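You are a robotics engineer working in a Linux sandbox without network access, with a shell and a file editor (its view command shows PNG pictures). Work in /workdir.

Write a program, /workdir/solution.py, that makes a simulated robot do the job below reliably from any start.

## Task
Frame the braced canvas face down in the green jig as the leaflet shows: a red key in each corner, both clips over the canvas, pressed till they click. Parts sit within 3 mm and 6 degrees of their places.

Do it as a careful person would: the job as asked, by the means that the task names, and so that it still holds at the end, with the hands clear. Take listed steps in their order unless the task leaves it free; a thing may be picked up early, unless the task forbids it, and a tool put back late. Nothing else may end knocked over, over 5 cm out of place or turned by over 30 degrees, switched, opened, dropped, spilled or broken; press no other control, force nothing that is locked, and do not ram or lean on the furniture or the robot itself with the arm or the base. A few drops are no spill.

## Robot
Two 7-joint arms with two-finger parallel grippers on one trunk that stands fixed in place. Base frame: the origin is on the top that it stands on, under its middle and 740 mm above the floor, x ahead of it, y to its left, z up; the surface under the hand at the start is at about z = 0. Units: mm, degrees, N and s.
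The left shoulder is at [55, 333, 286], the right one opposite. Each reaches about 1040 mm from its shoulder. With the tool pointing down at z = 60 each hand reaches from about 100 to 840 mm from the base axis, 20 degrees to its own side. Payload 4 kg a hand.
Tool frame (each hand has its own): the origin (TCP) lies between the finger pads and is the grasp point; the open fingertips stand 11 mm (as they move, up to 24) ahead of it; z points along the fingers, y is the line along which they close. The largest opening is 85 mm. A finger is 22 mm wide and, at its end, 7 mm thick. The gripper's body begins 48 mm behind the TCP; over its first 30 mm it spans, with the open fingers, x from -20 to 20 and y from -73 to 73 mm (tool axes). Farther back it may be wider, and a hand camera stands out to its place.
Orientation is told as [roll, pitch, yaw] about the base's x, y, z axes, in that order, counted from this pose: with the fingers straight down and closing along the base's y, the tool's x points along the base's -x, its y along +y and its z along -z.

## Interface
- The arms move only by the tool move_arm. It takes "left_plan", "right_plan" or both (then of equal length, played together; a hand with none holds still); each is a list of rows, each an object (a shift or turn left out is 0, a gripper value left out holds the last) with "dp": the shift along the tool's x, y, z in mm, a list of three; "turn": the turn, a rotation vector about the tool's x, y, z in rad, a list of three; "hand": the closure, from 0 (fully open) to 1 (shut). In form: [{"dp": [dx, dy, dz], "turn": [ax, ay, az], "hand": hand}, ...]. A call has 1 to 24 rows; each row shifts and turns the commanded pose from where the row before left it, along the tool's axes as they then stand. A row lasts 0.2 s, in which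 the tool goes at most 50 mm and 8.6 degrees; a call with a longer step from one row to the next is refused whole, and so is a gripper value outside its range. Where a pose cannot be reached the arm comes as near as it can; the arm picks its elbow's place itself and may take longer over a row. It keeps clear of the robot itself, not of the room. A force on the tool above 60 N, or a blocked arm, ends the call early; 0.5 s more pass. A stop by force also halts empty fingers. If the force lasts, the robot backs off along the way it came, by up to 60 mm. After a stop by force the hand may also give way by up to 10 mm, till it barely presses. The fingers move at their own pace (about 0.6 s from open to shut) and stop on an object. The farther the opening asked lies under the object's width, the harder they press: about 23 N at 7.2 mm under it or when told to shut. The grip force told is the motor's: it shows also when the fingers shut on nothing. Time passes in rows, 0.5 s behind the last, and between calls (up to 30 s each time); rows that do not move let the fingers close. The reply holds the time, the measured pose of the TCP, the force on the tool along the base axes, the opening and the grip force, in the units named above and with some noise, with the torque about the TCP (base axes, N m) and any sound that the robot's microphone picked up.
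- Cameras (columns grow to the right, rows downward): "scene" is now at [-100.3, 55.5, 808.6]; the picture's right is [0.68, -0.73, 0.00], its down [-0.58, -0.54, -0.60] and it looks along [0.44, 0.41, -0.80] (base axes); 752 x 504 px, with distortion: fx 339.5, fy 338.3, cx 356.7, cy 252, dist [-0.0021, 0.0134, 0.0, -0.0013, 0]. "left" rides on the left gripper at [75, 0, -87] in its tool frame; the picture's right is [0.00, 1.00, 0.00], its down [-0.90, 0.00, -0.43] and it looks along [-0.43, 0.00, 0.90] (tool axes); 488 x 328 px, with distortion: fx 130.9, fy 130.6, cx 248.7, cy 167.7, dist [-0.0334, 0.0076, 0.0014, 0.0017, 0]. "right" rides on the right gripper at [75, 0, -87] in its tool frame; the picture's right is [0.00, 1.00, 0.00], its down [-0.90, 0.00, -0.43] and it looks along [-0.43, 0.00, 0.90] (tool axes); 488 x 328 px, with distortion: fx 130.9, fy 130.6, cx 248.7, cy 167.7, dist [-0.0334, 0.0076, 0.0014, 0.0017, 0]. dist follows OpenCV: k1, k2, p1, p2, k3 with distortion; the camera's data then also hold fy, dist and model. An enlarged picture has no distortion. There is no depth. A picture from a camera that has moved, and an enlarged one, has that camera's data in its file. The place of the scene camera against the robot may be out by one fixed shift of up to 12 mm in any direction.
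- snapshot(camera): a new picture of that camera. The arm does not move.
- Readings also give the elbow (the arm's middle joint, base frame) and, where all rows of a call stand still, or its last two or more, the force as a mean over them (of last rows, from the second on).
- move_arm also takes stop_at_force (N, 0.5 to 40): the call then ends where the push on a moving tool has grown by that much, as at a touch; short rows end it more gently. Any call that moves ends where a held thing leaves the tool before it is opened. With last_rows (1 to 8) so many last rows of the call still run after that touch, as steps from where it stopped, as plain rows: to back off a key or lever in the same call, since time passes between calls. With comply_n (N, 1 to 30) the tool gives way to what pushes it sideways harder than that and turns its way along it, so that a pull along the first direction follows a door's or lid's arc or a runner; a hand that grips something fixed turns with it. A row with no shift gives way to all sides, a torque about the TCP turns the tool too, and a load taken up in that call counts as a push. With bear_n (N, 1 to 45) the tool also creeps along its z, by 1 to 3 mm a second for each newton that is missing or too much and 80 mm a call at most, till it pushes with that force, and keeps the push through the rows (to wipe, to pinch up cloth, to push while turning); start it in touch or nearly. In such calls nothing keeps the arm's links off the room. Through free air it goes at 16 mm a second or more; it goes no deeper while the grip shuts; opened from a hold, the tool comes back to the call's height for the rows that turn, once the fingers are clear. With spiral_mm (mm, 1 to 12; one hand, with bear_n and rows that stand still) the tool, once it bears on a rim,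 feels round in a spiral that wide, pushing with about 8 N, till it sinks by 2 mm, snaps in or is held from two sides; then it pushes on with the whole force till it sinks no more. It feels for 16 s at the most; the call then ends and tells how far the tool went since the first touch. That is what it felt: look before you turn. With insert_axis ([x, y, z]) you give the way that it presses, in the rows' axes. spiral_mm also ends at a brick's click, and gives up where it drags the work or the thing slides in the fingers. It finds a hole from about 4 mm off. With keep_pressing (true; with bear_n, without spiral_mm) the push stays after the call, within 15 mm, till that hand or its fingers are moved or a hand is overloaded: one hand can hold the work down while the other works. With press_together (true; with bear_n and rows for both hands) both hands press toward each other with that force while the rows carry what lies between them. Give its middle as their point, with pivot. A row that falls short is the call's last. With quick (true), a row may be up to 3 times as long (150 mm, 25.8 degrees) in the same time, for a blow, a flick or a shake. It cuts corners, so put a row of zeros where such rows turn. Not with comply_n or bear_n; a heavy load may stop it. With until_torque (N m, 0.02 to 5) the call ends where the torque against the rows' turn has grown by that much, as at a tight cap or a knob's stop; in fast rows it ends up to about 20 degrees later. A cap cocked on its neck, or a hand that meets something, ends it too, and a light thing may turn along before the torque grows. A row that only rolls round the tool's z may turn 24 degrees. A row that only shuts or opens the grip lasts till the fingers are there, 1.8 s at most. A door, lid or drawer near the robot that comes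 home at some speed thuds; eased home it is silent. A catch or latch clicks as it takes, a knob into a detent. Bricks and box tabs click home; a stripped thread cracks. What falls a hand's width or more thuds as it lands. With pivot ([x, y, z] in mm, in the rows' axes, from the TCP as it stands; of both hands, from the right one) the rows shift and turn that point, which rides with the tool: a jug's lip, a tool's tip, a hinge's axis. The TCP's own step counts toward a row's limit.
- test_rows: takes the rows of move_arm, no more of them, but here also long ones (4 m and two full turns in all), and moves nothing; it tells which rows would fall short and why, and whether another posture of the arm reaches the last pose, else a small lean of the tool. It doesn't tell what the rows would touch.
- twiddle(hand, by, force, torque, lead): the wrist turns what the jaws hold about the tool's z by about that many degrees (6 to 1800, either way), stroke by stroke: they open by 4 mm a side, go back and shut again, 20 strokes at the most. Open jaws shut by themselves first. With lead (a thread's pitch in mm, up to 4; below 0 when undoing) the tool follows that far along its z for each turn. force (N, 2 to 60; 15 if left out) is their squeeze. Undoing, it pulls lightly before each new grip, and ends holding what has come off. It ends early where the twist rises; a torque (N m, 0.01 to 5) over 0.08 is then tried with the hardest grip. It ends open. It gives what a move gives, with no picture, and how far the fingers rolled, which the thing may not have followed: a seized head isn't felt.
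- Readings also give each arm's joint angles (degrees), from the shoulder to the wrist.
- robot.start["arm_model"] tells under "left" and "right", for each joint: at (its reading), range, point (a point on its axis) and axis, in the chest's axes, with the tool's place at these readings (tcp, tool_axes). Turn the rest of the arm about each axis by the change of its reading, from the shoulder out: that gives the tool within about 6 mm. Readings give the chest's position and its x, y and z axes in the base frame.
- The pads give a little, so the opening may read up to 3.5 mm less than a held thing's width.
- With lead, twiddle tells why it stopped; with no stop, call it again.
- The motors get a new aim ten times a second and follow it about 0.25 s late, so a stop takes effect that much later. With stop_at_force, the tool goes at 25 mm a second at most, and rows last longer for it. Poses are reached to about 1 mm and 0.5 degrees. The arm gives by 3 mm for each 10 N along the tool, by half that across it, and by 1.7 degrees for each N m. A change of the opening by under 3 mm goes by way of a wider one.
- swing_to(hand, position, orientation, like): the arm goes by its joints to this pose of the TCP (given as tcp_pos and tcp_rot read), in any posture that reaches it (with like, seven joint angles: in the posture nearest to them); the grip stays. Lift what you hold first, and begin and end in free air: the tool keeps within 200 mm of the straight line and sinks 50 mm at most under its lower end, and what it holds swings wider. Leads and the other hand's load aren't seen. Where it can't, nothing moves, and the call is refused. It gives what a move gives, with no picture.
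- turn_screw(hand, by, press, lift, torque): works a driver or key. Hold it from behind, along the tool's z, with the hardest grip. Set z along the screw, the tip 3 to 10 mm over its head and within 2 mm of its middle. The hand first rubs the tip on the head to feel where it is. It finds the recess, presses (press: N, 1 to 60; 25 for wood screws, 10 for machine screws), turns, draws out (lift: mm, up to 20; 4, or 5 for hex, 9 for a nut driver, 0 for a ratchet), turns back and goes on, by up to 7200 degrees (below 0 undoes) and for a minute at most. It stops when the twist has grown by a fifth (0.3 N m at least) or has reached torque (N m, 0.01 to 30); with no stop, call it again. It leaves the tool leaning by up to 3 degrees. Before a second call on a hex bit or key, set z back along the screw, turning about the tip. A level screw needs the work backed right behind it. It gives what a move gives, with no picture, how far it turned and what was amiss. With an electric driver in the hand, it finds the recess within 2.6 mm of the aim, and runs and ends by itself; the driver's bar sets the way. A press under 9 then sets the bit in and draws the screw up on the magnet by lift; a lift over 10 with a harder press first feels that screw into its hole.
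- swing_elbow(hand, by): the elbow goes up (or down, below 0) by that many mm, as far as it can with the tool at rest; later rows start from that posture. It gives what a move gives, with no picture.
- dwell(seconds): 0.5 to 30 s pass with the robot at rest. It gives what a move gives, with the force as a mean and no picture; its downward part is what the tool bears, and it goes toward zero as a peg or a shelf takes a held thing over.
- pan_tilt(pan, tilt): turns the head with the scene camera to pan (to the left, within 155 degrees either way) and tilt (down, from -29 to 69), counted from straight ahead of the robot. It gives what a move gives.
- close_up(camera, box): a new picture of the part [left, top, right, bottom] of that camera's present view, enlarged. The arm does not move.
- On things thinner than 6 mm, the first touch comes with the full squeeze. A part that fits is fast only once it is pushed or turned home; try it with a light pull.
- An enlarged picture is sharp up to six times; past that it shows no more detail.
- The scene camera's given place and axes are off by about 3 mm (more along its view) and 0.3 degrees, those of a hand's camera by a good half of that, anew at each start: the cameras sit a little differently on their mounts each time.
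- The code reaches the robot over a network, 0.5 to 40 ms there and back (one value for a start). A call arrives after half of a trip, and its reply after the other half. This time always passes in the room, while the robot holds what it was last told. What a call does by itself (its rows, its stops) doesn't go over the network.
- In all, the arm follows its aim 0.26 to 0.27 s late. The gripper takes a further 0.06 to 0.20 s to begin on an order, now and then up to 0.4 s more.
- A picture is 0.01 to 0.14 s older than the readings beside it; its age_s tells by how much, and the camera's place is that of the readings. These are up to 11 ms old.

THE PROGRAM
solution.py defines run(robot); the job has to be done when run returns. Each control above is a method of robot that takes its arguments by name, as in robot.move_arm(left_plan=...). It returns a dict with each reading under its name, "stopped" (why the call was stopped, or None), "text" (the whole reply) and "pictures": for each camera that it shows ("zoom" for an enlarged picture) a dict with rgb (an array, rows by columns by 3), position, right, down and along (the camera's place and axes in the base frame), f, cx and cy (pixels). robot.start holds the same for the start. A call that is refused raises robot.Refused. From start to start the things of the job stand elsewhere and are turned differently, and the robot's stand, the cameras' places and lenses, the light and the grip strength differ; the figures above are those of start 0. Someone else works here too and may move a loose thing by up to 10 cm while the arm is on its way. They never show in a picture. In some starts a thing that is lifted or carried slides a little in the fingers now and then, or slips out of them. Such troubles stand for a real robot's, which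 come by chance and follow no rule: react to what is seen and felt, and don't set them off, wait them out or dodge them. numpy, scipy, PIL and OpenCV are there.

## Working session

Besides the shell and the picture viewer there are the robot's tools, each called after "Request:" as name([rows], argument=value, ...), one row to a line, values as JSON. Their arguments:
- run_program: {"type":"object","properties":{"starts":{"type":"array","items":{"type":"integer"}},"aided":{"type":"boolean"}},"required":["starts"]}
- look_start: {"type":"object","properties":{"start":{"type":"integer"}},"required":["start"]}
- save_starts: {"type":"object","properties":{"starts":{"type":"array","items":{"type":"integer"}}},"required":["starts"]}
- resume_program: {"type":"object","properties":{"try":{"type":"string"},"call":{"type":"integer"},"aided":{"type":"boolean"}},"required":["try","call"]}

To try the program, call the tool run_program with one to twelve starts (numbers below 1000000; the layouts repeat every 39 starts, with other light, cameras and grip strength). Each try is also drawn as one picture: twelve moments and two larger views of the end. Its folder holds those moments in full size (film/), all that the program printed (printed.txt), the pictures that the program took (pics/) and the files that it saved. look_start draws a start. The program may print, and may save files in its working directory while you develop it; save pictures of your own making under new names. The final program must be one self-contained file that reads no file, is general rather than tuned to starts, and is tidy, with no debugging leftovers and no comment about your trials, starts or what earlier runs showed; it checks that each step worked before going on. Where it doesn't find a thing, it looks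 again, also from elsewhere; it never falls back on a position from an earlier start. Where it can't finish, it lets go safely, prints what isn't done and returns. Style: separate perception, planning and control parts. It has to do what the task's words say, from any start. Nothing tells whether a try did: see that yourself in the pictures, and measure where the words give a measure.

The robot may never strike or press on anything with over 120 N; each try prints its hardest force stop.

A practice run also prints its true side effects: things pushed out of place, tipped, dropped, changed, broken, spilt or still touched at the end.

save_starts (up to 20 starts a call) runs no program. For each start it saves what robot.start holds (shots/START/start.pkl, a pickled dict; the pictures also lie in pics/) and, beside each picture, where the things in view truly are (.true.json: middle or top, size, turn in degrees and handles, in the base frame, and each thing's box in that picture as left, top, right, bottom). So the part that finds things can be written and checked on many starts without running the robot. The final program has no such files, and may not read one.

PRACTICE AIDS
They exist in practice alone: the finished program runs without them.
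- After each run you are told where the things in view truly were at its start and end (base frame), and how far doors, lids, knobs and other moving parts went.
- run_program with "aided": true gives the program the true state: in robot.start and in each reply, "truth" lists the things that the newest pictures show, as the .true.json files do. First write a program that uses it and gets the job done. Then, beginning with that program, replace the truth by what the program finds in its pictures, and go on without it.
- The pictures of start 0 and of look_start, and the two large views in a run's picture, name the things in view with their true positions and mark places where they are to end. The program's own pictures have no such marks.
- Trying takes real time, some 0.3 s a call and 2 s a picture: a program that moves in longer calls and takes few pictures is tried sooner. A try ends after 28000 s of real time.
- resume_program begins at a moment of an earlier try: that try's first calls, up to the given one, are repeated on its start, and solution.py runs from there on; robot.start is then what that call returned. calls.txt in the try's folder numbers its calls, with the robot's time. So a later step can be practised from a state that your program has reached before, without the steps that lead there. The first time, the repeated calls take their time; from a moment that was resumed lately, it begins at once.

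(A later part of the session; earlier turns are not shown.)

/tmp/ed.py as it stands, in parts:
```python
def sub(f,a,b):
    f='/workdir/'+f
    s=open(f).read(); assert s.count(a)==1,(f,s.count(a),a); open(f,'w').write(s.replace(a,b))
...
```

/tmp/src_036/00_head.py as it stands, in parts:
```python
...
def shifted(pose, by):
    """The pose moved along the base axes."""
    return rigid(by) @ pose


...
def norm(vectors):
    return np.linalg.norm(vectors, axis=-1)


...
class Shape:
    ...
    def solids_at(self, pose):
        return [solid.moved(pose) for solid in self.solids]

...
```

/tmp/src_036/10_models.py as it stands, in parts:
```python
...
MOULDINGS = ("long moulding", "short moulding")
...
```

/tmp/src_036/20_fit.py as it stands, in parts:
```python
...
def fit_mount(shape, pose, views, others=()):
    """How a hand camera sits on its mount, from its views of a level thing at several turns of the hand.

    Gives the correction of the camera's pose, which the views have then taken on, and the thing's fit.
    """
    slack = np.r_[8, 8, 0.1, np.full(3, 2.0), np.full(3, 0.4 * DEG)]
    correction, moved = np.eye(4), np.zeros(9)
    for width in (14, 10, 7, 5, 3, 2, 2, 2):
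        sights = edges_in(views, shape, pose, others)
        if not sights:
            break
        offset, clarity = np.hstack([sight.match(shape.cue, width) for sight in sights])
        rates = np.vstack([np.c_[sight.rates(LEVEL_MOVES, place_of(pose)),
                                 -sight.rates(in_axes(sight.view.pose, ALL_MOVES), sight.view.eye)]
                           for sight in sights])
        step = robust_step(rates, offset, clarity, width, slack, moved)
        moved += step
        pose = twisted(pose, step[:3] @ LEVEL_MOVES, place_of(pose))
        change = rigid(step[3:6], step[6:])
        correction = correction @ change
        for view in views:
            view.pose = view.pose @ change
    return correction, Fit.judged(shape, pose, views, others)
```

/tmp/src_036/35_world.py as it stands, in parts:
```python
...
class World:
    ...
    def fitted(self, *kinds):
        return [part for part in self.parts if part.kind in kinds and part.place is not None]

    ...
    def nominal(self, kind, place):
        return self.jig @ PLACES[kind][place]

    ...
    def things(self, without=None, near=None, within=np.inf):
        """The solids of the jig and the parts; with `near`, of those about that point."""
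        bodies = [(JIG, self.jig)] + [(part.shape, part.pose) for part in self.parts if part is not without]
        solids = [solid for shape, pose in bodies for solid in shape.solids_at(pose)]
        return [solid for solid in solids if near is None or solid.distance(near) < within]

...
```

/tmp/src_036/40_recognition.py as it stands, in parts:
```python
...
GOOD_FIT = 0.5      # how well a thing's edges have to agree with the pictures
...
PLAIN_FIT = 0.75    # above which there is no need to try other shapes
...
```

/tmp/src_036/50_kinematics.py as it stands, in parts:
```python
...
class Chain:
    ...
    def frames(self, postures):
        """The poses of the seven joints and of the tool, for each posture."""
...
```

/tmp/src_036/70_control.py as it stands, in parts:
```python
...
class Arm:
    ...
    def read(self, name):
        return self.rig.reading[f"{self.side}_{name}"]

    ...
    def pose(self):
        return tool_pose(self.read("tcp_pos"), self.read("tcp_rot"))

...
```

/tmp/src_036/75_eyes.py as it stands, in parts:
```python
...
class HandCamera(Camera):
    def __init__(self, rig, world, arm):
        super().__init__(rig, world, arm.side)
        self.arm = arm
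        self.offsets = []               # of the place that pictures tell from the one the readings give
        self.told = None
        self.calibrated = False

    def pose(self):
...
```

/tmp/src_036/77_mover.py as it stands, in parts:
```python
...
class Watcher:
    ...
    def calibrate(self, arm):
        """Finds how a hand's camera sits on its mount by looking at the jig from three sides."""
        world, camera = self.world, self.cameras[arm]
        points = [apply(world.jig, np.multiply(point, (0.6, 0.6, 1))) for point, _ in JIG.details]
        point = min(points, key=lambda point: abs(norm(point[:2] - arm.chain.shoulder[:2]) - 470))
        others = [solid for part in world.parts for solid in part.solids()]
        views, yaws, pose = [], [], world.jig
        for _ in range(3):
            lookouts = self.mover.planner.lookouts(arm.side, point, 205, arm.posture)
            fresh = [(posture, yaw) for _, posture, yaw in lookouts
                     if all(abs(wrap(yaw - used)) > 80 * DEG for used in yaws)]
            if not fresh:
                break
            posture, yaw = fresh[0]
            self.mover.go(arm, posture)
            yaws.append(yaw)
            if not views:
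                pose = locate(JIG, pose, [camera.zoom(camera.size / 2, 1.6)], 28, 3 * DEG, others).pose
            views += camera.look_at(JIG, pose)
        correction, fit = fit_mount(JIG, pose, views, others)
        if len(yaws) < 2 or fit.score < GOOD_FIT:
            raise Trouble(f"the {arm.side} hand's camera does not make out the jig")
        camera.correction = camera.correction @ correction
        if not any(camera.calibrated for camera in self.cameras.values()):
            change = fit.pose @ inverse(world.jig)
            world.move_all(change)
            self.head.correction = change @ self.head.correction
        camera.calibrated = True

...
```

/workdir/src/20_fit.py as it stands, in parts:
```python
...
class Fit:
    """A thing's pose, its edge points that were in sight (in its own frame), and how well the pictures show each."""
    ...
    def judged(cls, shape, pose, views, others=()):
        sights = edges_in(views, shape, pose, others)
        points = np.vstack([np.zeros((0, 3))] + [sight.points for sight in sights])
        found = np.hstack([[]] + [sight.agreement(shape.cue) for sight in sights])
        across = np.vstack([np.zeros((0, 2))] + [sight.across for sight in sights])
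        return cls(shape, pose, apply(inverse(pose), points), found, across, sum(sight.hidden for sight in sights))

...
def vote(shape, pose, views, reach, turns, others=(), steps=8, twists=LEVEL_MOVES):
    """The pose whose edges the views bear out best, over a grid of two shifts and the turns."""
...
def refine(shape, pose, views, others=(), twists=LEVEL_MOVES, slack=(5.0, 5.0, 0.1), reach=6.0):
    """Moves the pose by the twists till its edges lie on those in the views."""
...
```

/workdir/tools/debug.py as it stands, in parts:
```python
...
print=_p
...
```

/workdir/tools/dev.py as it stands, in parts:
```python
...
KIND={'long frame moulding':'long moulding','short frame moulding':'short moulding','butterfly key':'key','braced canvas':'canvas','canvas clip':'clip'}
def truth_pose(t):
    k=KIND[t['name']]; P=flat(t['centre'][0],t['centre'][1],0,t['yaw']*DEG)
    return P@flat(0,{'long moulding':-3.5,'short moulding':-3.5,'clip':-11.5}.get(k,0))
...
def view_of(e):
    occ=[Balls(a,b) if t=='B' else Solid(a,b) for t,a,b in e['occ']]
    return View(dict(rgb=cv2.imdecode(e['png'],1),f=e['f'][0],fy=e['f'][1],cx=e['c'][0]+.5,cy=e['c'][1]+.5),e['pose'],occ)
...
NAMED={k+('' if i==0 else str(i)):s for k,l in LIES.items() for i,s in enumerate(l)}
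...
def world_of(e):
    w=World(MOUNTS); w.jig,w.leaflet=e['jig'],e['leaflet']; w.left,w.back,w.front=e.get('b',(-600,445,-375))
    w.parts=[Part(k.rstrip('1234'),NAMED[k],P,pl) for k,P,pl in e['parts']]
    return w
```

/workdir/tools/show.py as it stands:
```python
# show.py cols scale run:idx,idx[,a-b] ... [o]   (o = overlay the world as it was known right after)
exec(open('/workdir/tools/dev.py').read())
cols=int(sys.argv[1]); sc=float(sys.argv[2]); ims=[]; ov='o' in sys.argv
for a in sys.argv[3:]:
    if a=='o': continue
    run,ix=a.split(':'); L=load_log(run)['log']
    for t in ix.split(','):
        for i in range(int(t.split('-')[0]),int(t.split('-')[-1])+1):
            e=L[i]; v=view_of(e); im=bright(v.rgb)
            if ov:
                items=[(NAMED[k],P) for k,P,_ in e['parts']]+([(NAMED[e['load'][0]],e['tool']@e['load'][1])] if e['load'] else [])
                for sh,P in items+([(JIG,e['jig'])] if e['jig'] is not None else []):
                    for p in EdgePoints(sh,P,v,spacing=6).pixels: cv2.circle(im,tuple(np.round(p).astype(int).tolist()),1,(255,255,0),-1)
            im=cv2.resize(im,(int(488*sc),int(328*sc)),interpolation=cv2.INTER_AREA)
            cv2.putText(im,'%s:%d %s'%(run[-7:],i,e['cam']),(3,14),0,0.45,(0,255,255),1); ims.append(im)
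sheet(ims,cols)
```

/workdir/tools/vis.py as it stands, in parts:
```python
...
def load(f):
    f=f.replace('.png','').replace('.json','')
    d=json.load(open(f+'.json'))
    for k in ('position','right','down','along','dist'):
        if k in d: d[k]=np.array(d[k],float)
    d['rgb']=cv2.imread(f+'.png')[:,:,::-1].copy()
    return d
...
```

```bash
cd /workdir; cp /tmp/src_036/20_fit.py src/20_fit.py; grep -h " mount" runs/0[23]*/trace.txt | grep -o "score [0-9.]*" | sort | uniq -c; sed -n 1,240p src/40_recognition.py
```

```text
      1 score 0.64
      3 score 0.83
      5 score 0.84
     11 score 0.85
     20 score 0.86
     30 score 0.87
     30 score 0.88
     52 score 0.89
     25 score 0.90
      6 score 0.91


# ======================================================================================
# Perception, part 4: finding the room and the parts in pictures
# ======================================================================================

GOOD_FIT = 0.5      # how well a thing's edges have to agree with the pictures
FAIR_FIT = 0.34     # and how well those of each of its details
LIKELY_FIT = 0.65   # above which a candidate is looked at before anything else
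PLAIN_FIT = 0.75    # above which there is no need to try other shapes
LEDGES = (BOARD_TOP, BOARD_TOP + LIP_HEIGHT + CLOTH, BOARD_TOP + BLOCK_HEIGHT, FRAME_TOP)     # where a part may land

# The table's borders: direction from the jig, the stretch in which each is sought, and how far along it.
BORDERS = (("left", np.pi, 480, 800, (-350, 300)), ("back", np.pi / 2, 380, 600, (-580, 800)),
           ("front", -np.pi / 2, 200, 700, (-600, 600)))


def guess_jig(view):
    """What looks most like the jig in a wide view of the head camera, its y axis pointing away from the robot."""
    (_, pose), = Chart(np.eye(4), (-100, -700), (900, 900), 4).matches(JIG, [view], 1)
    return pose if pose[:3, 1] @ place_of(pose) > 0 else pose @ flat(0, 0, 0, np.pi)


def find_jig(guess, views):
    """The jig's pose; its height tells by how much that of the camera is out."""
    fit = locate(JIG, guess, views, 10, 4 * DEG, height=12) if views else None
    return fit.pose if fit and fit.score > GOOD_FIT else None


def find_leaflet(jig, view):
    """The leaflet, which stands behind the jig."""
    fit = locate(STANDING_LEAFLET, jig @ flat(0, 190), [view], 160, 20 * DEG)
    in_sight = view.sees(apply(fit.pose, STANDING_LEAFLET.skin)).mean()
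    return fit.pose if fit.score > GOOD_FIT and in_sight > 0.55 else None


def find_border(jig, views, heading, nearest, farthest, along):
    """How far from the jig, in a direction, the table ends at a wall or an edge; None if that is not in sight."""
    chart = Chart(jig @ flat(0, 0, 0, heading - np.pi / 2), (along[0], nearest), (along[1], farthest), 4)
    edges = chart.edges(views, "any", 0, 1.0)
    seen = edges != 0
    strength = (-edges.real * seen).sum(1) / (seen.sum(1) + 20)
    return nearest + 4 * int(strength.argmax()) if strength.max() > 0.15 else None


def candidates(world, kind, views, points, fallen):
    """(shape, pose), the likeliest first, where the views suggest a part that is not known yet.

    A part that may have fallen is also sought toppled, and on top of the other things.
    """
    upright, found = SHAPES[kind], []
    cell, count, most, sag = (1.5, 100, 30, 4) if upright.small else (3, 40, 10, 14)
    layers = [(world.chart_over(points, upright.radius + 20, cell), 0.0)]
    if fallen and norm(points - place_of(world.jig)).min() < JIG.radius + upright.radius:
        layers += [(world.chart_over(JIG.corners_at(world.jig), 2 * upright.radius, cell), z) for z in LEDGES]
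    for shape in LIES[kind] if fallen else [upright]:
        options = []
        for chart, z in layers:
            for score, pose in chart.matches(shape, views, count // 5 if z else count, z):
                for rest in rests(world, shape, pose, fallen) if score > (0.18 if shape.small else 0.28) else ():
                    if abs(rest[2, 3] - z) < sag and world.has_room(shape, rest) and not world.has_twin(kind, rest):
                        options += rated(world, shape, rest, views, score)
        found += sorted(options, key=lambda option: -option[0])[:most if shape is upright else most // 2]
    return [(shape, pose) for _, shape, pose in sorted(found, key=lambda option: -option[0])]


def rated(world, shape, pose, views, score):
    """A list with (rating, shape, pose) for a match in a chart, or an empty one if it has the wrong colour."""
    if shape.small:
        fit = refine(shape, pose, views, world.things(near=place_of(pose), within=shape.radius + 40), reach=4)
        return [(evidence(fit, views), shape, fit.pose)]
    if shape.cue == "gold" and gold_share(world, shape, pose, views) < 0.3:
        return []
    return [(score - 0.08 * is_astray(shape, pose), shape, pose)]


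def rests(world, shape, pose, fallen):
    """How a part that is seen at a level pose may lie: on the table or, if it may have fallen, on other things."""
    on_things = [rest for rest in ([settled(shape, pose, world.things())] if fallen else []) if rest[2, 3] > 0]
    return on_things if pose[2, 3] else [pose] + on_things


def fit_near(shape, pose, views, others, reach):
    """The best fit near a pose. A part that lies level keeps its height, whatever the camera's may be out by."""
    tilted = pose[2, 2] < np.cos(0.5 * DEG)
    fit = locate(shape, pose, views, reach, shape.period / 2 if shape.small else reach / shape.radius, others,
                 height=0 if shape.small else 2, tilt=0.06 * tilted)
    return fit if tilted else replace(fit, pose=levelled(fit.pose, pose[2, 3]))


def suggested(shape, pose, views, others):
    """The fit of a candidate, if the views make a closer look at it worth while."""
    if shape.small:
        fit = refine(shape, pose, views, others, reach=4)
        red = shape.cue == "red" and colour_match(shape, fit.pose, views) > 0.8
        return fit if red or evidence(fit, views) > 0.38 else None
    fit = fit_near(shape, pose, views, others, 16)
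    return fit if fit.score > 0.45 and min(fit.detail_scores, default=1) > 0.25 else None


def is_sound(fit):
    """Whether the pictures bear out a fit, and each of its details that is in sight."""
    return len(fit.points) > 12 and fit.score > GOOD_FIT and min(fit.detail_scores, default=1) > FAIR_FIT


def is_plain(fit):
    return fit.score > PLAIN_FIT and min(fit.detail_scores, default=0) > LIKELY_FIT


def is_telling(world, fit):
    """Whether enough of a part is in sight to tell its kind. One end of a moulding does if the others are known."""
    if len(fit.detail_scores) >= min(len(fit.shape.details), 3):
        return True
    return fit.shape.cue == "gold" and is_plain(fit) and not all(map(world.missing, MOULDINGS))


def merit(fit):
    """A fit's score, with credit for a moulding's pockets: little else tells it from one that lies on its back."""
    if fit.shape.small:
        return fit.whole_score
    has_pockets = any(fit.shape is SHAPES[kind] for kind in MOULDINGS)
    return fit.score + 0.4 * has_pockets * np.mean(fit.detail_scores or [FAIR_FIT])


def fits_at_rest(shape, pose, views, others, reach):
    """Fits of a small part near a pose, at heights at which the things under it let it lie, or leaning on them."""
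    fit = fit_near(shape, pose, views, others, reach)
    rest = settled(shape, fit.pose, others)
    distance, angle = gap_between(rest, fit.pose)
    fits = [fit] if distance < 5 else []
    if distance > 1 or angle > 3 * DEG:
        fits.append(fit_near(shape, rest, views, others, 8))
    if rest[2, 3] > 1 and fits[-1].whole_score > 0.4:
        leaning = refine(shape, fits[-1].pose, views, others, ALL_MOVES, (5, 5, 4, 0.2, 0.2, 0.1), reach=16)
        fits += [leaning] if leaning.whole_score > fits[-1].whole_score + 0.08 else []
    return fits


def best_fit(shapes, pose, views, others, reach):
    """The best fit near the pose of a part that has one of some shapes, of which the first is the likeliest."""
    fits = []
    for shape in shapes:
        if shape.small and len(shapes) > 1:
            fits += fits_at_rest(shape, pose, views, others, reach)
        else:
            one_way = shape.small or shape is shapes[0] and shape in SHAPES.values()
            fits += [fit_near(shape, pose @ flat(0, 0, 0, yaw), views, others, reach)
                     for yaw in ((0,) if one_way else (0, np.pi))]
        if len(fits) == 1 and is_plain(fits[0]):
            break
    return max(fits, key=lambda fit: merit(fit) + 0.03 * (fit.shape is shapes[0]))


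def recognise(shapes, pose, views, others=(), reach=8.0):
    """That fit, if the views bear it out."""
    fit = best_fit(shapes, pose, views, others, reach) if views else None
    return fit if fit and is_sound(fit) else None


def colours_at(points, views, others=()):
    """The colours at those of the points that are in sight."""
    return np.vstack([np.zeros((0, 3))] + [view.colours(points)[view.sees(points, 0, others)] for view in views])


def colour_match(shape, pose, views):
    """From 0 to 1: how much of a key is red, or how much of a clip is grey and darker than what lies around it."""
    body = colours_at(apply(pose, shape.core), views) + 4
    if shape.cue == "red":
        return is_red(body).sum() / (len(body) + 1)
    ground = colours_at(apply(pose, shape.halo), views, [solid.grown(2) for solid in shape.solids_at(pose)]) + 4
    grey = body[body.max(1) < 1.55 * body.min(1)]
    return (1.06 * grey.sum(1)[:, None] < ground.sum(1)).sum() / (len(body) * len(ground) + 1)


def evidence(fit, views):
    """How much speaks for a small part. Glare may take away its colour, so plain edges make up for that."""
    return (fit.whole_score + fit.crosswise_score) / 2 + 0.25 * colour_match(fit.shape, fit.pose, views)


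def is_red(colours):
    """Red, or pink with glare; not gold, brown or grey."""
    r, g, b = np.moveaxis(colours, -1, 0)
    return r - g > np.maximum(0.13 * r, 3 * (g - b))


def is_gold(colours, white):
    """Gold, or as bright with glare as the picture gets."""
    r, g, b = colours.T
    return (g - b > 0.25 * (g + b + 8)) & (r > g) | (r > 0.93 * white[0]) & (g > 0.93 * white[1])


def gold_share(world, shape, pose, views, itself=None):
    """How much of a moulding's core looks gold, leaving out where known parts lie before or behind it."""
    line = [(x * shape.radius, y, 0) for x in np.linspace(-0.7, 0.7, 15) for y in (-5, 5)]
    core = apply(pose, shape.solids[0].corners.mean(0) + line)
    near = [part for part in world.parts if gap_between(part.pose, pose)[0] < 2.5 * shape.radius]
    known = [solid for part in near if part is not itself for solid in part.solids()]
    gold = []
    for view in views:
        seen = core[view.sees(core)]
        for solid in known if len(seen) else ():
            seen = seen[~solid.hides(2 * seen - view.eye, view.eye)]
        gold += list(is_gold(view.colours(seen), view.white)) if len(seen) else []
    return sum(gold) / (len(gold) + 2)


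def shows_key(seat, views):
    """Whether there is red in both pockets of a key's place, and none about them."""
    def red_share(outline):
        red = is_red(colours_at(apply(seat, at_height(outline, KEY_HEIGHT)), views))
        return red.mean() if len(red) > len(outline) / 3 else np.nan
    wings = [red_share(circle(2, x, corners=12)) for x in (-6, 6)]
    return all(share > 0.5 for share in wings) and red_share(circle(1) * (15, 10)) < 0.12


def is_mirage(world, fit, views, itself=None):
    """Whether a fit only borrows its looks: from other things, or from a key that sits in its place.

    The less a part is expected, the more it takes to believe in it.
    """
    shape, pose = fit.shape, fit.pose
    if shape.cue == "gold":
        as_known = itself and itself.shape is shape and is_plain(fit)
        return not as_known and gold_share(world, shape, pose, views, itself) < 0.6
    if shape.small and (fit.score + 0.25 * colour_match(shape, pose, views) < 0.6 if itself
                        else evidence(fit, views) < (0.66 if is_astray(shape, pose) else 0.57)):
        return True
    return shape.cue == "red" and any(norm(key.pose[:2, 3] - pose[:2, 3]) < 14 and shows_key(key.pose, views)
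                                      for key in world.fitted("key"))


def fit_in_hand(load, tool, views):
    """Where a held part is; it may have slid down between the pads, and a clip may have rolled on its knob."""
    shape, pose = load.part.shape, tool @ load.in_tool
    rolls = shape is SHAPES["clip"]
    twists = np.vstack([in_axes(tool, ALL_MOVES[:5]), in_axes(pose if rolls else tool, ALL_MOVES[5:])])
    slack = (0.7, 0.4, 1.0, 0.01, 0.01, 0.3 if rolls else 0.01)
    fits = [refine(shape, shifted(pose, -slide * UP) @ flat(0, 0, 0, roll * DEG), views, (), twists, slack, reach=9)
            for slide in (0, 5, 8, 11) for roll in ((0, -5, 5, -10, 10, -15, 15, -21, 21) if rolls else (0,))]
    return max(fits, key=lambda fit: fit.score + 0.07 * (fit is fits[0]))
```

```bash
cd /workdir; cat > /tmp/e1.py <<'E'
exec(open('/tmp/ed.py').read())
sub('src/20_fit.py',"for width in (14, 10, 7, 5, 3, 2, 2, 2):","for width in (60, 48, 36, 27, 20, 14, 10, 7, 5, 3, 2, 2, 2):")
sub('src/77_mover.py',"""        if len(yaws) < 2 or fit.score < GOOD_FIT:
""","""        camera.attempts += 1
        if len(yaws) < 2 or fit.score < (PLAIN_FIT if camera.attempts < 3 else GOOD_FIT):
""")
sub('src/75_eyes.py',"""        self.calibrated = False
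""","""        self.calibrated, self.attempts = False, 0
""")
E
python3 /tmp/e1.py; grep -v "rec \|see \|grip" runs/037_start62/trace.txt | cut -c1-200 | sed -n 1,130p
```

```text
[   0|  2] room (292.3 -3.4 0.0|-89.6) leaf (498.7 72.0 0.0|-85.6) -608 460 -372 dz -0.3
[  47| 36] mount (1.2 -2.0 0.6|-0.1 -0.0 -0.0) score 0.87 jig (294.6 0.2 0.0|-89.7) 19..28
[  53| 40] FOUND True 11 cpu 14
[  53| 40] PLAN long moulding left (292.8 277.8 0.0|-2.3) -> 0 (213.1 -0.2 12.0|-89.7) lean 12 gc 0.7 open 52 cost 1.7 1.4s
[  68| 52]   inhand long moulding 0.84:0.69 (-0.4 0.2 0.6|0.1 -0.1 -0.1) [34, 35]
[  76| 56]   lower left -0.5 part-seat (0.0 -0.2 -0.5|-0.1 0.0 0.0) F [0.3 0.1 1.6]
[  79| 60] FITTED long moulding 0 (-0.6 -0.6 0.0|-0.0) 37
[  79| 60] PLAN long moulding left (289.1 179.7 0.0|1.9) -> 1 (376.1 0.6 12.0|90.3) lean 0 gc 0.5 open 43 cost 2.2 0.5s
[  96| 71]   inhand long moulding 0.92:0.83 (-0.6 0.2 0.5|0.1 -0.1 0.0) [41, 42]
[ 104| 75]   lower left -0.5 part-seat (-0.5 -0.2 -0.5|0.1 0.2 -0.2) F [0.2 0.4 0.3]
[ 107| 80] FITTED long moulding 1 (0.2 -0.6 0.0|-0.0) 45
[ 107| 80] PLAN short moulding left (64.8 -136.8 0.0|-168.5) -> 0 (294.1 107.1 12.0|-179.7) lean 0 gc 0.0 open 52 cost 0.7 0.7s
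[ 118| 89] Setback: the fingers closed to 0 mm at a short moulding
[ 120| 90] PLAN short moulding left (63.9 -135.8 0.0|-168.5) -> 0 (294.1 107.1 12.0|-179.7) lean 0 gc 0.0 open 52 cost 0.7 0.6s
[ 121| 94] Setback: a short moulding is not where it was seen
[ 121| 98] FOUND True 11 cpu 6
[ 121| 98] PLAN short moulding left (350.5 -264.3 0.0|-179.3) -> 0 (294.1 107.1 12.0|-179.7) lean 0 gc 0.0 open 52 cost 0.9 0.5s
[ 145|109]   inhand short moulding 0.82:0.58 (0.0 0.3 0.4|0.2 0.0 -0.1) [59, 60]
[ 151|113]   lower left 0.2 part-seat (-0.1 -0.2 0.2|-0.1 -0.1 0.2) F [ 0.2  0.4 -0.8]
[ 155|115]   lower left -0.6 part-seat (0.2 0.0 -0.6|-0.1 -0.1 0.2) F [-0.5 -0.1  1.7]
[ 158|120] FITTED short moulding 0 (-0.0 -0.4 0.0|0.1) 63
[ 158|120] PLAN short moulding left (35.5 -207.7 0.0|-166.5) -> 1 (295.1 -106.7 12.0|0.3) lean -12 gc 0.7 open 52 cost 3.5 0.2s
[ 182|133]   inhand short moulding 0.87:0.72 (-0.7 0.2 1.4|0.1 0.0 -0.2) [67, 68]
[ 188|136]   lower left -0.7 part-seat (0.1 -0.1 -0.7|-0.1 -0.1 -0.2) F [-0.7  0.  -0.4]
[ 192|138]   lower left -1.1 part-seat (0.6 -0.2 -1.1|-0.1 -0.1 -0.2) F [0.4 0.4 0.1]
[ 196|143] FITTED short moulding 1 (0.2 -0.5 0.0|-0.1) 71
[ 196|143] PLAN key left (393.8 385.2 0.0|43.7) -> 1 (375.9 107.9 18.5|-44.7) lean 0 gc 0.0 open 40 cost 0.8 0.8s
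[ 211|152]   inhand key 0.82:0.82 (0.3 0.2 -0.1|0.0 0.2 0.0) [73]
[ 211|153]   frame (-0.6 -0.6 0.0|-0.0) (0.4 -0.4 0.0|-0.0) (0.4 -0.3 0.0|0.1) (0.2 -0.5 0.0|-0.1) [74]
[ 217|156]   lower left 0.1 part-seat (-0.2 0.0 0.1|-0.2 -0.0 0.0) F [-0.6  0.3  0.6]
[ 223|161]   press 0.0 F [-0.1 -0.9  0. ]
[ 224|163]   key seen True [75]
[ 224|163] FITTED key 1 (-0.3 0.3 0.0|0.0) 75
[ 224|163] PLAN key left (439.2 366.9 0.0|-97.8) -> 0 (376.9 -106.5 18.5|-134.8) lean 0 gc 0.0 open 40 cost 1.0 0.6s
[ 241|173]   inhand key 0.89:0.89 (0.3 0.0 -0.2|0.0 0.3 -0.0) [77]
[ 241|174]   frame (-0.6 -0.6 0.0|-0.0) (0.8 1.1 0.0|-0.0) (0.4 -0.3 0.0|0.1) (-0.3 -1.1 0.0|-0.2) [78]
[ 247|178]   lower left 0.2 part-seat (0.1 -0.3 0.2|0.3 -0.2 0.1) F [-1.1  0.   0.2]
[ 254|183]   press 0.1 F [-0.3  0.5  0.2]
[ 256|185]   key seen True [79]
[ 256|185] FITTED key 0 (0.7 -0.3 0.0|-0.1) 79
[ 256|185] PLAN key left (241.0 376.0 0.0|-75.6) -> 2 (212.1 107.1 18.5|-134.7) lean -12 gc 0.7 open 40 cost 2.6 0.3s
[ 272|194]   inhand key 0.90:0.90 (0.3 0.1 -0.3|0.0 0.1 -0.0) [81]
[ 272|195]   frame (-0.3 -0.1 0.0|-0.0) (0.8 1.1 0.0|-0.0) (0.3 -0.7 0.0|0.1) (-0.3 -1.1 0.0|-0.2) [82]
[ 278|198]   lower left -0.0 part-seat (-0.0 0.3 -0.0|-0.1 -0.0 -0.1) F [ 0.4  0.4 -0.1]
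[ 284|203]   press 0.1 F [ 0.2 -0.1  1.1]
[ 286|205]   key seen True [83]
[ 286|205] FITTED key 2 (-0.2 -0.4 0.0|0.1) 83
[ 286|205] PLAN key right (168.6 343.4 0.0|-41.6) -> 3 (213.4 -107.4 18.5|-44.8) lean -12 gc 3.2 open 30 cost 6.5 0.4s
[ 311|218] mount (-0.9 0.5 -0.4|0.2 0.0 0.0) score 0.85 jig (294.7 -0.1 0.0|-90.1) 85..91
[ 311|218] PLAN key right (168.6 343.4 0.0|-41.6) -> 3 (213.4 -107.4 18.5|-44.8) lean -12 gc 3.2 open 30 cost 5.9 0.3s
[ 333|227]   inhand key 0.72:0.72 (0.1 -0.2 0.3|-0.1 0.0 -0.1) [93]
[ 333|228]   frame (-0.6 -0.9 0.0|-0.1) (0.8 1.1 0.0|-0.0) (0.3 -0.7 0.0|0.1) (0.7 -1.1 0.0|-0.2) [94]
[ 339|231]   lower left -0.0 part-seat (0.6 0.4 -0.0|-0.0 -0.2 0.1) F [0.5 0.  0.6]
[ 345|236]   press 0.1 F [-0.8  0.1  1.2]
[ 347|238]   key seen True [95]
[ 347|238] FITTED key 3 (-0.0 -0.2 0.0|-0.1) 95
[ 349|243]   frame (-0.8 -0.2 0.0|0.0) (0.8 1.1 0.0|-0.0) (-0.1 -0.2 0.0|-0.0) (0.4 -1.3 0.0|-0.2) [96, 97, 98, 99]
[ 349|243] PLAN canvas right (405.0 -424.1 0.0|32.9) -> 0 (294.5 0.3 18.5|90.2) lean 0 gc 0.0 open 36 cost 0.9 0.4s
[ 364|258]   inhand canvas 0.75:0.71 0.70 (0.6 -0.3 0.4|-0.1 -0.0 -0.1) [105, 106, 107]
[ 372|262]   lower left -0.1 part-seat (0.1 -0.1 -0.1|0.0 0.0 -0.2) F [ 0.1  0.4 -0.3]
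[ 374|269] FITTED canvas 0 (-0.1 -0.9 0.0|179.7) 112
[ 374|269] PLAN clip left (343.4 438.2 0.0|-2.3) -> 0 (215.9 0.6 34.0|-89.7) lean 0 gc 0.0 open 34 cost 2.1 0.7s
[ 398|279]   inhand clip 0.78:0.78 (0.2 0.2 -0.5|0.1 0.1 0.2) [114]
[ 398|281]   frame (-0.5 -0.1 0.0|0.2) (0.8 1.1 0.0|-0.0) (0.4 -0.1 0.0|0.0) (1.4 -1.0 0.0|-0.2) [115, 116]
[ 405|285]     heard: snap
[ 405|285]   lower left 0.6 part-seat (0.2 0.1 0.6|-0.1 0.1 0.1) F [-0.8  0.8  0.5]
[ 407|288] FITTED clip 0 (-0.5 -0.6 0.0|0.2) 117
[ 407|288] PLAN clip left (92.8 432.2 0.0|87.7) -> 1 (372.0 1.3 34.0|90.2) lean 36 gc 4.0 open 34 cost 8.0 0.3s
[ 423|296]   route 3 1.8s
[ 442|300]   inhand clip 0.71:0.71 (0.3 -0.0 0.1|-0.8 -0.0 0.9) [119]
[ 442|301]   frame (-0.5 -0.1 0.0|0.2) (0.8 1.1 0.0|-0.0) (0.4 -0.1 0.0|0.0) (1.1 -1.2 0.0|-0.2) [120]
[ 448|305]   lower left 7.1 part-seat (-0.4 -0.7 7.1|-0.1 0.3 -0.2) F [-0.1  0.3  1.4]
[ 450|306] Setback: a clip did not go into its place
[ 451|308]   inhand clip 0.70:0.70 (0.1 0.1 -0.2|-0.2 -0.0 0.2) [121]
[ 451|309]   frame (-0.5 -0.1 0.0|0.2) (0.8 1.1 0.0|-0.0) (0.4 -0.1 0.0|0.0) (1.2 -0.8 0.0|-0.1) [122]
[ 456|312]   lower left 7.2 part-seat (-0.3 -0.4 7.2|-0.0 -0.1 0.1) F [-0.3  0.2  1.2]
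[ 457|313] Setback: a clip did not go into its place
[ 460|315]   inhand clip 0.70:0.70 (0.2 0.2 -0.1|0.1 0.1 -0.2) [123]
[ 467|317]   lower left 0.4 part-seat (-0.4 0.2 0.4|0.3 0.0 -0.4) F [ 0.5 -0.8 -0.7]
[ 470|319] PLAN clip left (123.2 -132.6 0.0|90.3) -> 1 (372.0 1.3 34.0|90.2) lean 0 gc 0.0 open 34 cost 0.9 0.4s
[ 484|329]   inhand clip 0.74:0.74 (0.6 0.1 -0.5|0.0 -0.1 0.4) [125]
[ 484|331]   frame (-0.5 -0.1 0.0|0.2) (0.8 1.1 0.0|-0.0) (0.5 -0.3 0.0|0.0) (1.1 -1.1 0.0|-0.1) [126, 127]
[ 489|334]   lower left 7.5 part-seat (-0.2 -0.7 7.5|-0.1 -0.1 0.0) F [0.1 0.5 1.5]
[ 491|335] Setback: a clip did not go into its place
[ 492|337]   inhand clip 0.73:0.73 (0.1 0.0 -0.2|0.0 0.0 -0.1) [128]
[ 492|339]   frame (-0.5 -0.1 0.0|0.2) (0.8 1.1 0.0|-0.0) (0.6 -0.3 0.0|-0.0) (1.0 -1.1 0.0|-0.0) [129, 130]
[ 497|342]   lower left 7.4 part-seat (-0.7 -0.5 7.4|-0.1 -0.1 0.1) F [-1.1  1.5  1.8]
[ 498|343] Setback: a clip did not go into its place
[ 502|345]   inhand clip 0.69:0.69 (-0.0 0.1 0.2|0.1 0.1 -0.4) [131]
[ 508|347]   lower left 0.2 part-seat (0.5 0.6 0.2|0.1 -0.1 -0.0) F [-0.4  0.9  0.5]
[ 511|349] PLAN clip left (123.2 -132.6 0.0|90.3) -> 1 (372.0 1.3 34.0|90.2) lean 0 gc 0.0 open 34 cost 0.9 0.4s
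[ 523|358]   inhand clip 0.74:0.74 (0.5 -0.2 -0.6|-0.0 -0.0 0.2) [133]
[ 523|360]   frame (-0.5 -0.1 0.0|0.2) (0.8 1.1 0.0|-0.0) (0.5 -0.1 0.0|-0.0) (1.1 -1.7 0.0|-0.0) [134, 135]
[ 528|363]   lower left 7.4 part-seat (-0.4 -0.4 7.4|-0.0 -0.1 0.0) F [0.1 0.  1.2]
[ 530|364] Setback: a clip did not go into its place
[ 531|366]   inhand clip 0.73:0.73 (-0.0 0.1 -0.4|-0.0 0.0 0.3) [136]
[ 531|368]   frame (-0.5 -0.1 0.0|0.2) (0.8 1.1 0.0|-0.0) (0.5 -0.2 0.0|-0.0) (1.1 -1.8 0.0|0.0) [137, 138]
[ 536|371]   lower left 7.7 part-seat (-0.1 -0.2 7.7|-0.0 -0.2 0.1) F [-0.2  0.2  0. ]
[ 538|372] Setback: a clip did not go into its place
[ 541|374]   inhand clip 0.69:0.69 (0.2 0.4 0.1|0.0 0.0 0.4) [139]
[ 547|376]   lower left 0.8 part-seat (0.1 0.6 0.8|0.1 -0.1 -0.2) F [-0.1 -0.4  0.7]
[ 550|378] PLAN clip left (123.2 -132.6 0.0|90.3) -> 1 (372.0 1.3 34.0|90.2) lean 0 gc 0.0 open 34 cost 1.2 0.5s
[ 562|387]   inhand clip 0.74:0.74 (0.5 -0.0 -1.0|0.0 -0.1 0.6) [141]
[ 562|389]   frame (-0.5 -0.1 0.0|0.2) (0.8 1.1 0.0|-0.0) (0.4 -0.3 0.0|-0.0) (1.2 -1.4 0.0|0.0) [142, 143]
[ 568|392]   lower left 7.6 part-seat (-0.7 -0.2 7.6|0.0 0.0 0.1) F [-0.7  0.1  1.7]
[ 569|393] Setback: a clip did not go into its place
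[ 570|395]   inhand clip 0.74:0.74 (0.2 -0.0 0.1|0.0 0.1 -0.0) [144]
[ 570|397]   frame (-0.5 -0.1 0.0|0.2) (0.8 1.1 0.0|-0.0) (0.6 -0.2 0.0|-0.1) (1.0 -1.6 0.0|0.1) [145, 146]
[ 576|401]   lower left 7.4 part-seat (-0.3 -0.6 7.4|-0.1 0.1 0.1) F [0.2 1.4 2.1]
[ 578|402] Setback: a clip did not go into its place
[ 581|404]   inhand clip 0.70:0.70 (-0.3 -0.0 0.1|0.0 0.1 -0.4) [147]
[ 587|406]   lower left 0.6 part-seat (0.3 0.2 0.6|0.2 0.1 0.1) F [-1.   0.5  0.5]
[ 590|408] PLAN clip left (123.2 -132.6 0.0|90.3) -> 1 (372.0 1.3 34.0|90.2) lean 0 gc 0.0 open 34 cost 1.5 0.5s
[ 602|417]   inhand clip 0.72:0.72 (0.4 0.2 -0.8|0.0 -0.1 -0.6) [149]
[ 602|419]   frame (-0.5 -0.1 0.0|0.2) (0.8 1.1 0.0|-0.0) (0.5 -0.3 0.0|-0.1) (1.2 -1.4 0.0|0.1) [150, 151]
[ 609|423]   lower left 7.9 part-seat (-0.5 -0.6 7.9|-0.4 0.0 0.2) F [-0.5  0.1  1.1]
[ 610|424] Setback: a clip did not go into its place
[ 611|426]   inhand clip 0.73:0.73 (0.0 0.0 -0.1|0.0 0.0 -0.1) [152]
[ 611|428]   frame (-0.5 -0.1 0.0|0.2) (0.8 1.1 0.0|-0.0) (0.4 -0.4 0.0|-0.1) (1.2 -1.2 0.0|0.1) [153, 154]
[ 616|431]   lower left 7.8 part-seat (-0.4 -0.7 7.8|-0.0 0.1 0.1) F [0.3 0.8 1.9]
[ 618|432] Setback: a clip did not go into its place
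[ 621|434]   inhand clip 0.71:0.71 (-0.0 0.1 -0.0|0.1 0.1 -0.2) [155]
[ 628|436]   lower left 0.8 part-seat (0.5 -0.3 0.8|-0.1 0.0 -0.1) F [ 0.5 -0.3  0.5]
[ 631|438] PLAN clip left (123.2 -132.6 0.0|90.3) -> 1 (372.0 1.3 34.0|90.2) lean 0 gc 0.0 open 34 cost 1.8 0.5s
[ 643|447]   inhand clip 0.74:0.74 (0.5 0.1 -0.6|0.1 -0.0 0.2) [157]
[ 643|449]   frame (-0.5 -0.1 0.0|0.2) (0.8 1.1 0.0|-0.0) (0.5 -0.3 0.0|-0.1) (1.0 -1.6 0.0|0.1) [158, 159]
[ 649|452]   lower left 7.2 part-seat (-0.2 -0.5 7.2|-0.2 0.2 -0.2) F [ 1.  -0.3  1. ]
[ 650|453] Setback: a clip did not go into its place
[ 651|455]   inhand clip 0.73:0.73 (0.0 -0.0 -0.3|0.0 0.0 -0.1) [160]
[ 651|457]   frame (-0.5 -0.1 0.0|0.2) (0.8 1.1 0.0|-0.0) (0.6 -0.3 0.0|-0.1) (1.0 -1.6 0.0|0.1) [161, 162]
```

```bash
cd /workdir; python3 tools/show.py 3 1 037_start62:45,74,78,79,96,97,120,126,127 o
```

```text
(no output)
```

View /workdir/view/a.png

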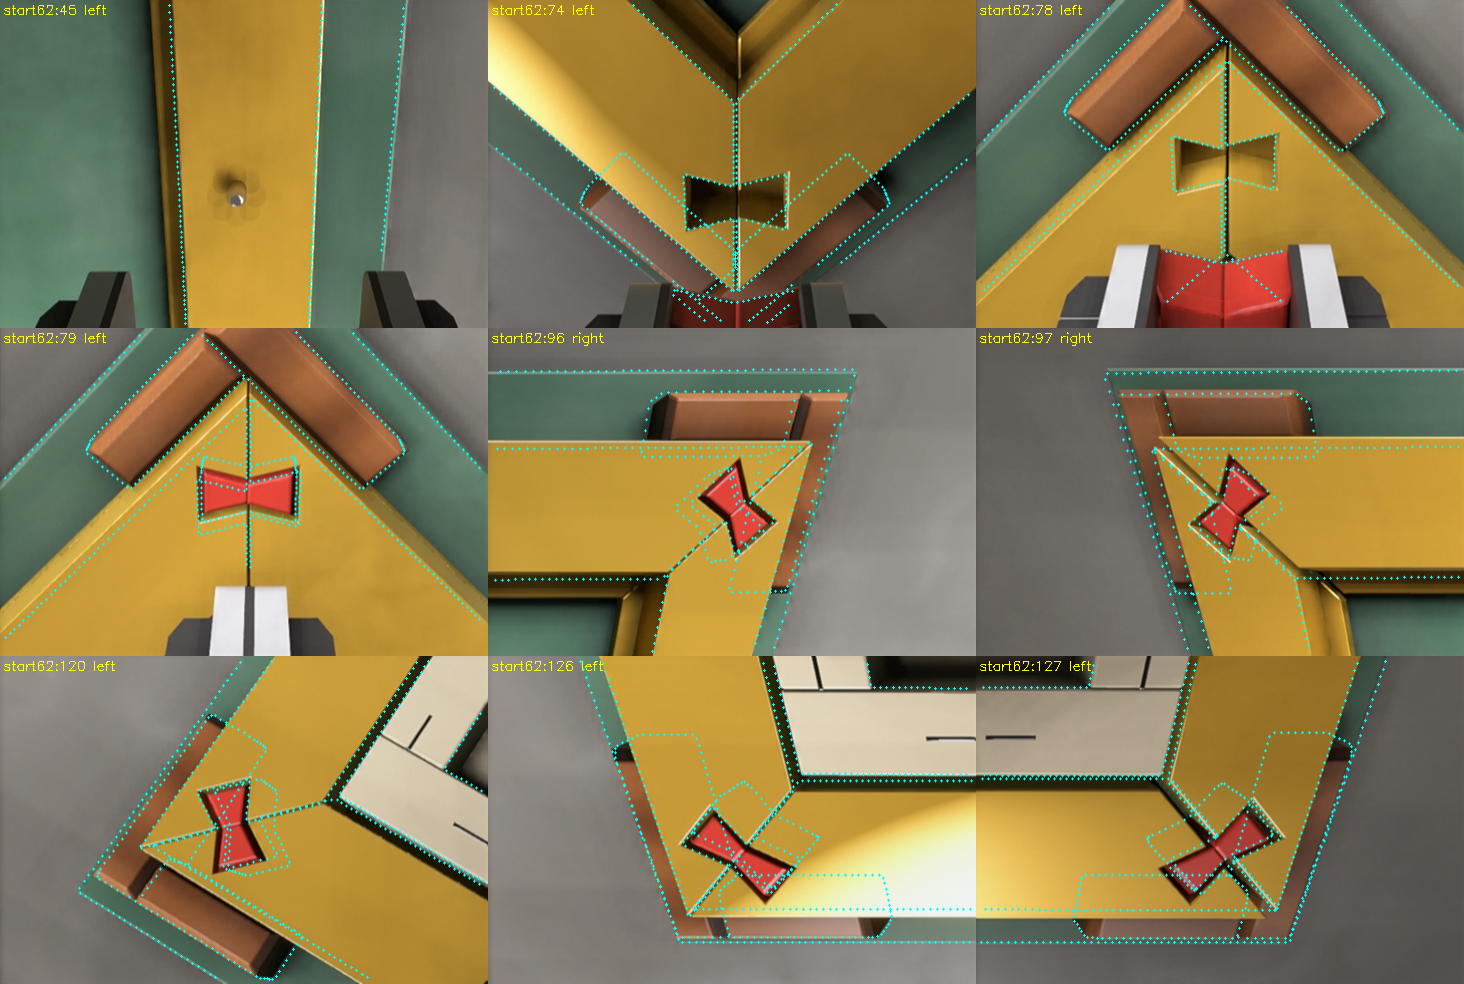

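```bash
cd /workdir; cat > /tmp/fr_data.py <<'E'
exec(open('/workdir/tools/dev.py').read())
out=[]
for d in sorted(glob.glob('/workdir/runs/03*_*')):
    try: T=open(d+'/trace.txt').read()
    except: continue
    if 'verdict' not in T: continue
    L=pickle.load(open(d+'/log.pkl','rb'))['log']
    for m in re.finditer(r'  frame (.*) \[([\d, ]+)\]',T):
        ix=[int(t) for t in m[2].split(',')]
        out.append(dict(run=d.split('/')[-1],ix=ix,es=[L[i] for i in ix]))
pickle.dump(out,open('/tmp/frames.pkl','wb')); print(len(out), len({o['run'] for o in out}))
print([t for t in out[0]['es'][0]['truth'] if 'mould' in t['name']][:2])
E
python3 /tmp/fr_data.py; ls -la /tmp/frames.pkl
```

```text
107 12
[{'name': 'long frame moulding', 'centre': [273.0, -51.0, 27.0], 'size': [248.0, 41.0, 29.0], 'yaw': 90.0, 'tilt': 0, 'foot_top_z': [12.0, 41.0]}, {'name': 'short frame moulding', 'centre': [196.0, 53.0, 23.0], 'size': [197.0, 41.0, 22.0], 'yaw': 180.0, 'tilt': 0, 'foot_top_z': [12.0, 34.0]}]
-rw-r--r-- 1 agent agent 31290189 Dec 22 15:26 /tmp/frames.pkl
```

```bash
cd /workdir; cat > /tmp/fr_test.py <<'E'
exec(open('/workdir/tools/dev.py').read())
D=pickle.load(open('/tmp/frames.pkl','rb')); rng=np.random.default_rng(int(sys.argv[1])); mag=float(sys.argv[2])
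SL=(1.0,1.0,0.002)
def old(w,part,views,oth):
    f=refine(part.shape,part.pose,views,oth,slack=SL); return f
def multi(w,part,views,oth):
    N=w.nominal(part.kind,part.place)
    fs=[refine(part.shape,P,views,oth,slack=SL) for P in (part.pose,N)]
    return max(fs,key=lambda f:f.score)
def voted(w,part,views,oth):
    N=w.nominal(part.kind,part.place)
    P=vote(part.shape,N,views,2.0,[0],oth,6)
    return refine(part.shape,P,views,oth,slack=SL)
def voted3(w,part,views,oth):
    N=w.nominal(part.kind,part.place)
    P=vote(part.shape,N,views,2.0,[0],oth,6)
    return refine(part.shape,P,views,oth,slack=SL,reach=3)
def both(w,part,views,oth):
    return max([old(w,part,views,oth),voted3(w,part,views,oth)],key=lambda f:f.score)
V=dict(old=old,multi=multi,voted=voted,voted3=voted3,both=both); res={k:[] for k in V}
for o in D:
    if o['run']=='037_start64': continue
    e=o['es'][0]; w=world_of(e); views=[view_of(x) for x in o['es']]
    held=NAMED[e['load'][0]].solids_at(e['tool']@e['load'][1]) if e['load'] else []
    T=[t for x in o['es'] for t in x['truth'] or [] if 'mould' in t['name']]
    for part in w.fitted(*MOULDINGS):
        ts=[truth_pose(t) for t in T if KIND[t['name']]==part.kind and norm(truth_pose(t)[:2,3]-part.pose[:2,3])<8]
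        oth=w.things(part)+held
        if not ts or not Fit.judged(part.shape,part.pose,views,oth).detail_scores: continue
        keep=part.pose; a=rng.uniform(0,7)
        part.pose=shifted(keep,(mag*np.cos(a),mag*np.sin(a),0))
        row=[]
        for k,fn in V.items():
            f=fn(w,part,views,oth); ok=f.score>GOOD_FIT and bool(f.detail_scores)
            P=f.pose if ok else part.pose
            res[k].append((norm(P[:2,3]-ts[0][:2,3]),ok,f.score)); row.append('%s %.1f/%.2f'%(k,res[k][-1][0],f.score))
        if mag==0 and max(r[-1][0] for r in res.values())>1.3: print(o['run'],o['ix'],part.kind,part.place,'prior %.1f'%norm(keep[:2,3]-ts[0][:2,3]),*row)
        part.pose=keep
for k in V:
    r=np.array(res[k]); print(mag,k,len(r),'rms %.2f'%np.sqrt((r[:,0]**2).mean()),'>1.3:',(r[:,0]>1.3).sum(),'>1.8:',(r[:,0]>1.8).sum(),'not ok',(r[:,1]==0).sum())
E
(python3 /tmp/fr_test.py 0 0 > /tmp/o1 &  python3 /tmp/fr_test.py 1 1.8 > /tmp/o2; wait); cat /tmp/o1 /tmp/o2
```

```text
037_start59 [125, 126, 127] short moulding 0 prior 0.5 old 1.4/0.77 multi 1.2/0.78 voted 1.2/0.77 voted3 1.2/0.77 both 1.2/0.77
037_start59 [143, 144] short moulding 0 prior 1.4 old 1.7/0.87 multi 1.7/0.87 voted 2.0/0.86 voted3 2.0/0.86 both 1.7/0.87
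037_start60 [100, 101, 102] long moulding 0 prior 1.5 old 1.6/0.81 multi 1.6/0.81 voted 0.7/0.80 voted3 1.6/0.81 both 1.6/0.81
037_start60 [100, 101, 102] short moulding 0 prior 2.0 old 1.7/0.84 multi 1.7/0.84 voted 1.7/0.84 voted3 1.7/0.84 both 1.7/0.84
037_start60 [100, 101, 102] short moulding 1 prior 0.4 old 0.7/0.82 multi 0.7/0.82 voted 1.5/0.80 voted3 0.8/0.81 both 0.7/0.82
037_start60 [159, 160] long moulding 0 prior 1.6 old 1.6/0.80 multi 1.6/0.80 voted 1.6/0.79 voted3 1.6/0.79 both 1.6/0.80
037_start60 [159, 160] short moulding 0 prior 1.3 old 1.6/0.78 multi 1.6/0.78 voted 2.1/0.83 voted3 2.1/0.83 both 2.1/0.83
037_start62 [78] long moulding 1 prior 0.1 old 1.6/0.74 multi 1.7/0.75 voted 1.6/0.73 voted3 1.6/0.73 both 1.6/0.74
037_start62 [96, 97, 98, 99] long moulding 1 prior 3.5 old 3.5/0.28 multi 1.7/0.66 voted 0.4/0.89 voted3 0.7/0.75 both 0.7/0.75
037_start62 [120] long moulding 1 prior 3.5 old 3.5/0.31 multi 0.6/0.89 voted 0.6/0.89 voted3 0.6/0.89 both 0.6/0.89
037_start62 [122] long moulding 1 prior 3.5 old 3.5/0.41 multi 1.0/0.89 voted 1.0/0.89 voted3 1.0/0.89 both 1.0/0.89
037_start62 [126, 127] long moulding 1 prior 3.5 old 3.5/0.25 multi 3.5/0.31 voted 0.2/0.86 voted3 0.2/0.86 both 0.2/0.86
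037_start62 [129, 130] long moulding 1 prior 3.5 old 3.5/0.29 multi 0.3/0.83 voted 0.2/0.84 voted3 0.2/0.84 both 0.2/0.84
037_start62 [134, 135] long moulding 1 prior 3.5 old 3.5/0.26 multi 3.5/0.30 voted 0.3/0.86 voted3 0.3/0.86 both 0.3/0.86
037_start62 [137, 138] long moulding 1 prior 3.5 old 3.5/0.27 multi 3.5/0.29 voted 0.3/0.87 voted3 0.3/0.87 both 0.3/0.87
037_start62 [142, 143] long moulding 1 prior 3.5 old 3.5/0.26 multi 3.5/0.31 voted 0.1/0.86 voted3 0.1/0.86 both 0.1/0.86
037_start62 [145, 146] long moulding 1 prior 3.5 old 3.5/0.26 multi 3.5/0.30 voted 0.3/0.86 voted3 0.3/0.86 both 0.3/0.86
037_start62 [150, 151] long moulding 1 prior 3.5 old 3.5/0.26 multi 3.5/0.30 voted 0.2/0.86 voted3 0.2/0.86 both 0.2/0.86
037_start62 [153, 154] long moulding 1 prior 3.5 old 3.5/0.26 multi 3.5/0.31 voted 0.1/0.85 voted3 0.1/0.85 both 0.1/0.85
037_start62 [158, 159] long moulding 1 prior 3.5 old 3.5/0.26 multi 3.5/0.29 voted 0.3/0.86 voted3 0.3/0.86 both 0.3/0.86
037_start62 [161, 162] long moulding 1 prior 3.5 old 3.5/0.26 multi 3.5/0.28 voted 0.3/0.87 voted3 0.3/0.87 both 0.3/0.87
037_start62 [166, 167] long moulding 1 prior 3.5 old 3.5/0.26 multi 0.1/0.84 voted 0.2/0.86 voted3 0.2/0.85 both 0.2/0.85
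037_start62 [169, 170] long moulding 1 prior 3.5 old 3.5/0.26 multi 3.5/0.29 voted 0.3/0.87 voted3 0.3/0.87 both 0.3/0.87
037_start62 [174, 175] long moulding 1 prior 3.5 old 3.5/0.28 multi 0.2/0.87 voted 0.2/0.87 voted3 0.2/0.87 both 0.2/0.87
037_start63 [145, 146] short moulding 1 prior 1.3 old 1.7/0.75 multi 0.0/0.89 voted 0.0/0.89 voted3 0.0/0.89 both 0.0/0.89
037_start65 [102] long moulding 0 prior 2.5 old 1.7/0.66 multi 0.2/0.85 voted 0.1/0.85 voted3 0.1/0.85 both 0.1/0.85
037_start66 [86] long moulding 1 prior 1.0 old 1.5/0.72 multi 1.5/0.72 voted 0.4/0.85 voted3 0.4/0.85 both 0.4/0.85
037_start68 [85] long moulding 1 prior 0.4 old 1.4/0.73 multi 1.4/0.73 voted 0.7/0.83 voted3 0.7/0.83 both 0.7/0.83
037_start68 [89] long moulding 0 prior 0.7 old 1.4/0.80 multi 1.4/0.80 voted 1.4/0.80 voted3 1.4/0.80 both 1.4/0.80
037_start68 [89] short moulding 0 prior 0.7 old 1.5/0.75 multi 1.6/0.75 voted 1.7/0.85 voted3 1.7/0.85 both 1.7/0.85
037_start68 [121, 122] long moulding 0 prior 1.0 old 1.3/0.84 multi 1.3/0.84 voted 0.8/0.84 voted3 0.8/0.84 both 0.8/0.84
037_start68 [121, 122] short moulding 1 prior 0.7 old 1.3/0.71 multi 1.7/0.83 voted 1.7/0.83 voted3 1.7/0.83 both 1.7/0.83
0.0 old 233 rms 1.17 >1.3: 30 >1.8: 16 not ok 16
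0.0 multi 233 rms 1.02 >1.3: 23 >1.8: 10 not ok 10
0.0 voted 233 rms 0.72 >1.3: 9 >1.8: 2 not ok 0
0.0 voted3 233 rms 0.73 >1.3: 9 >1.8: 2 not ok 0
0.0 both 233 rms 0.71 >1.3: 9 >1.8: 1 not ok 0
1.8 old 233 rms 1.69 >1.3: 86 >1.8: 47 not ok 51
1.8 multi 233 rms 1.16 >1.3: 23 >1.8: 10 not ok 8
1.8 voted 233 rms 0.72 >1.3: 9 >1.8: 2 not ok 0
1.8 voted3 233 rms 0.73 >1.3: 9 >1.8: 2 not ok 0
1.8 both 233 rms 0.72 >1.3: 10 >1.8: 1 not ok 0
```

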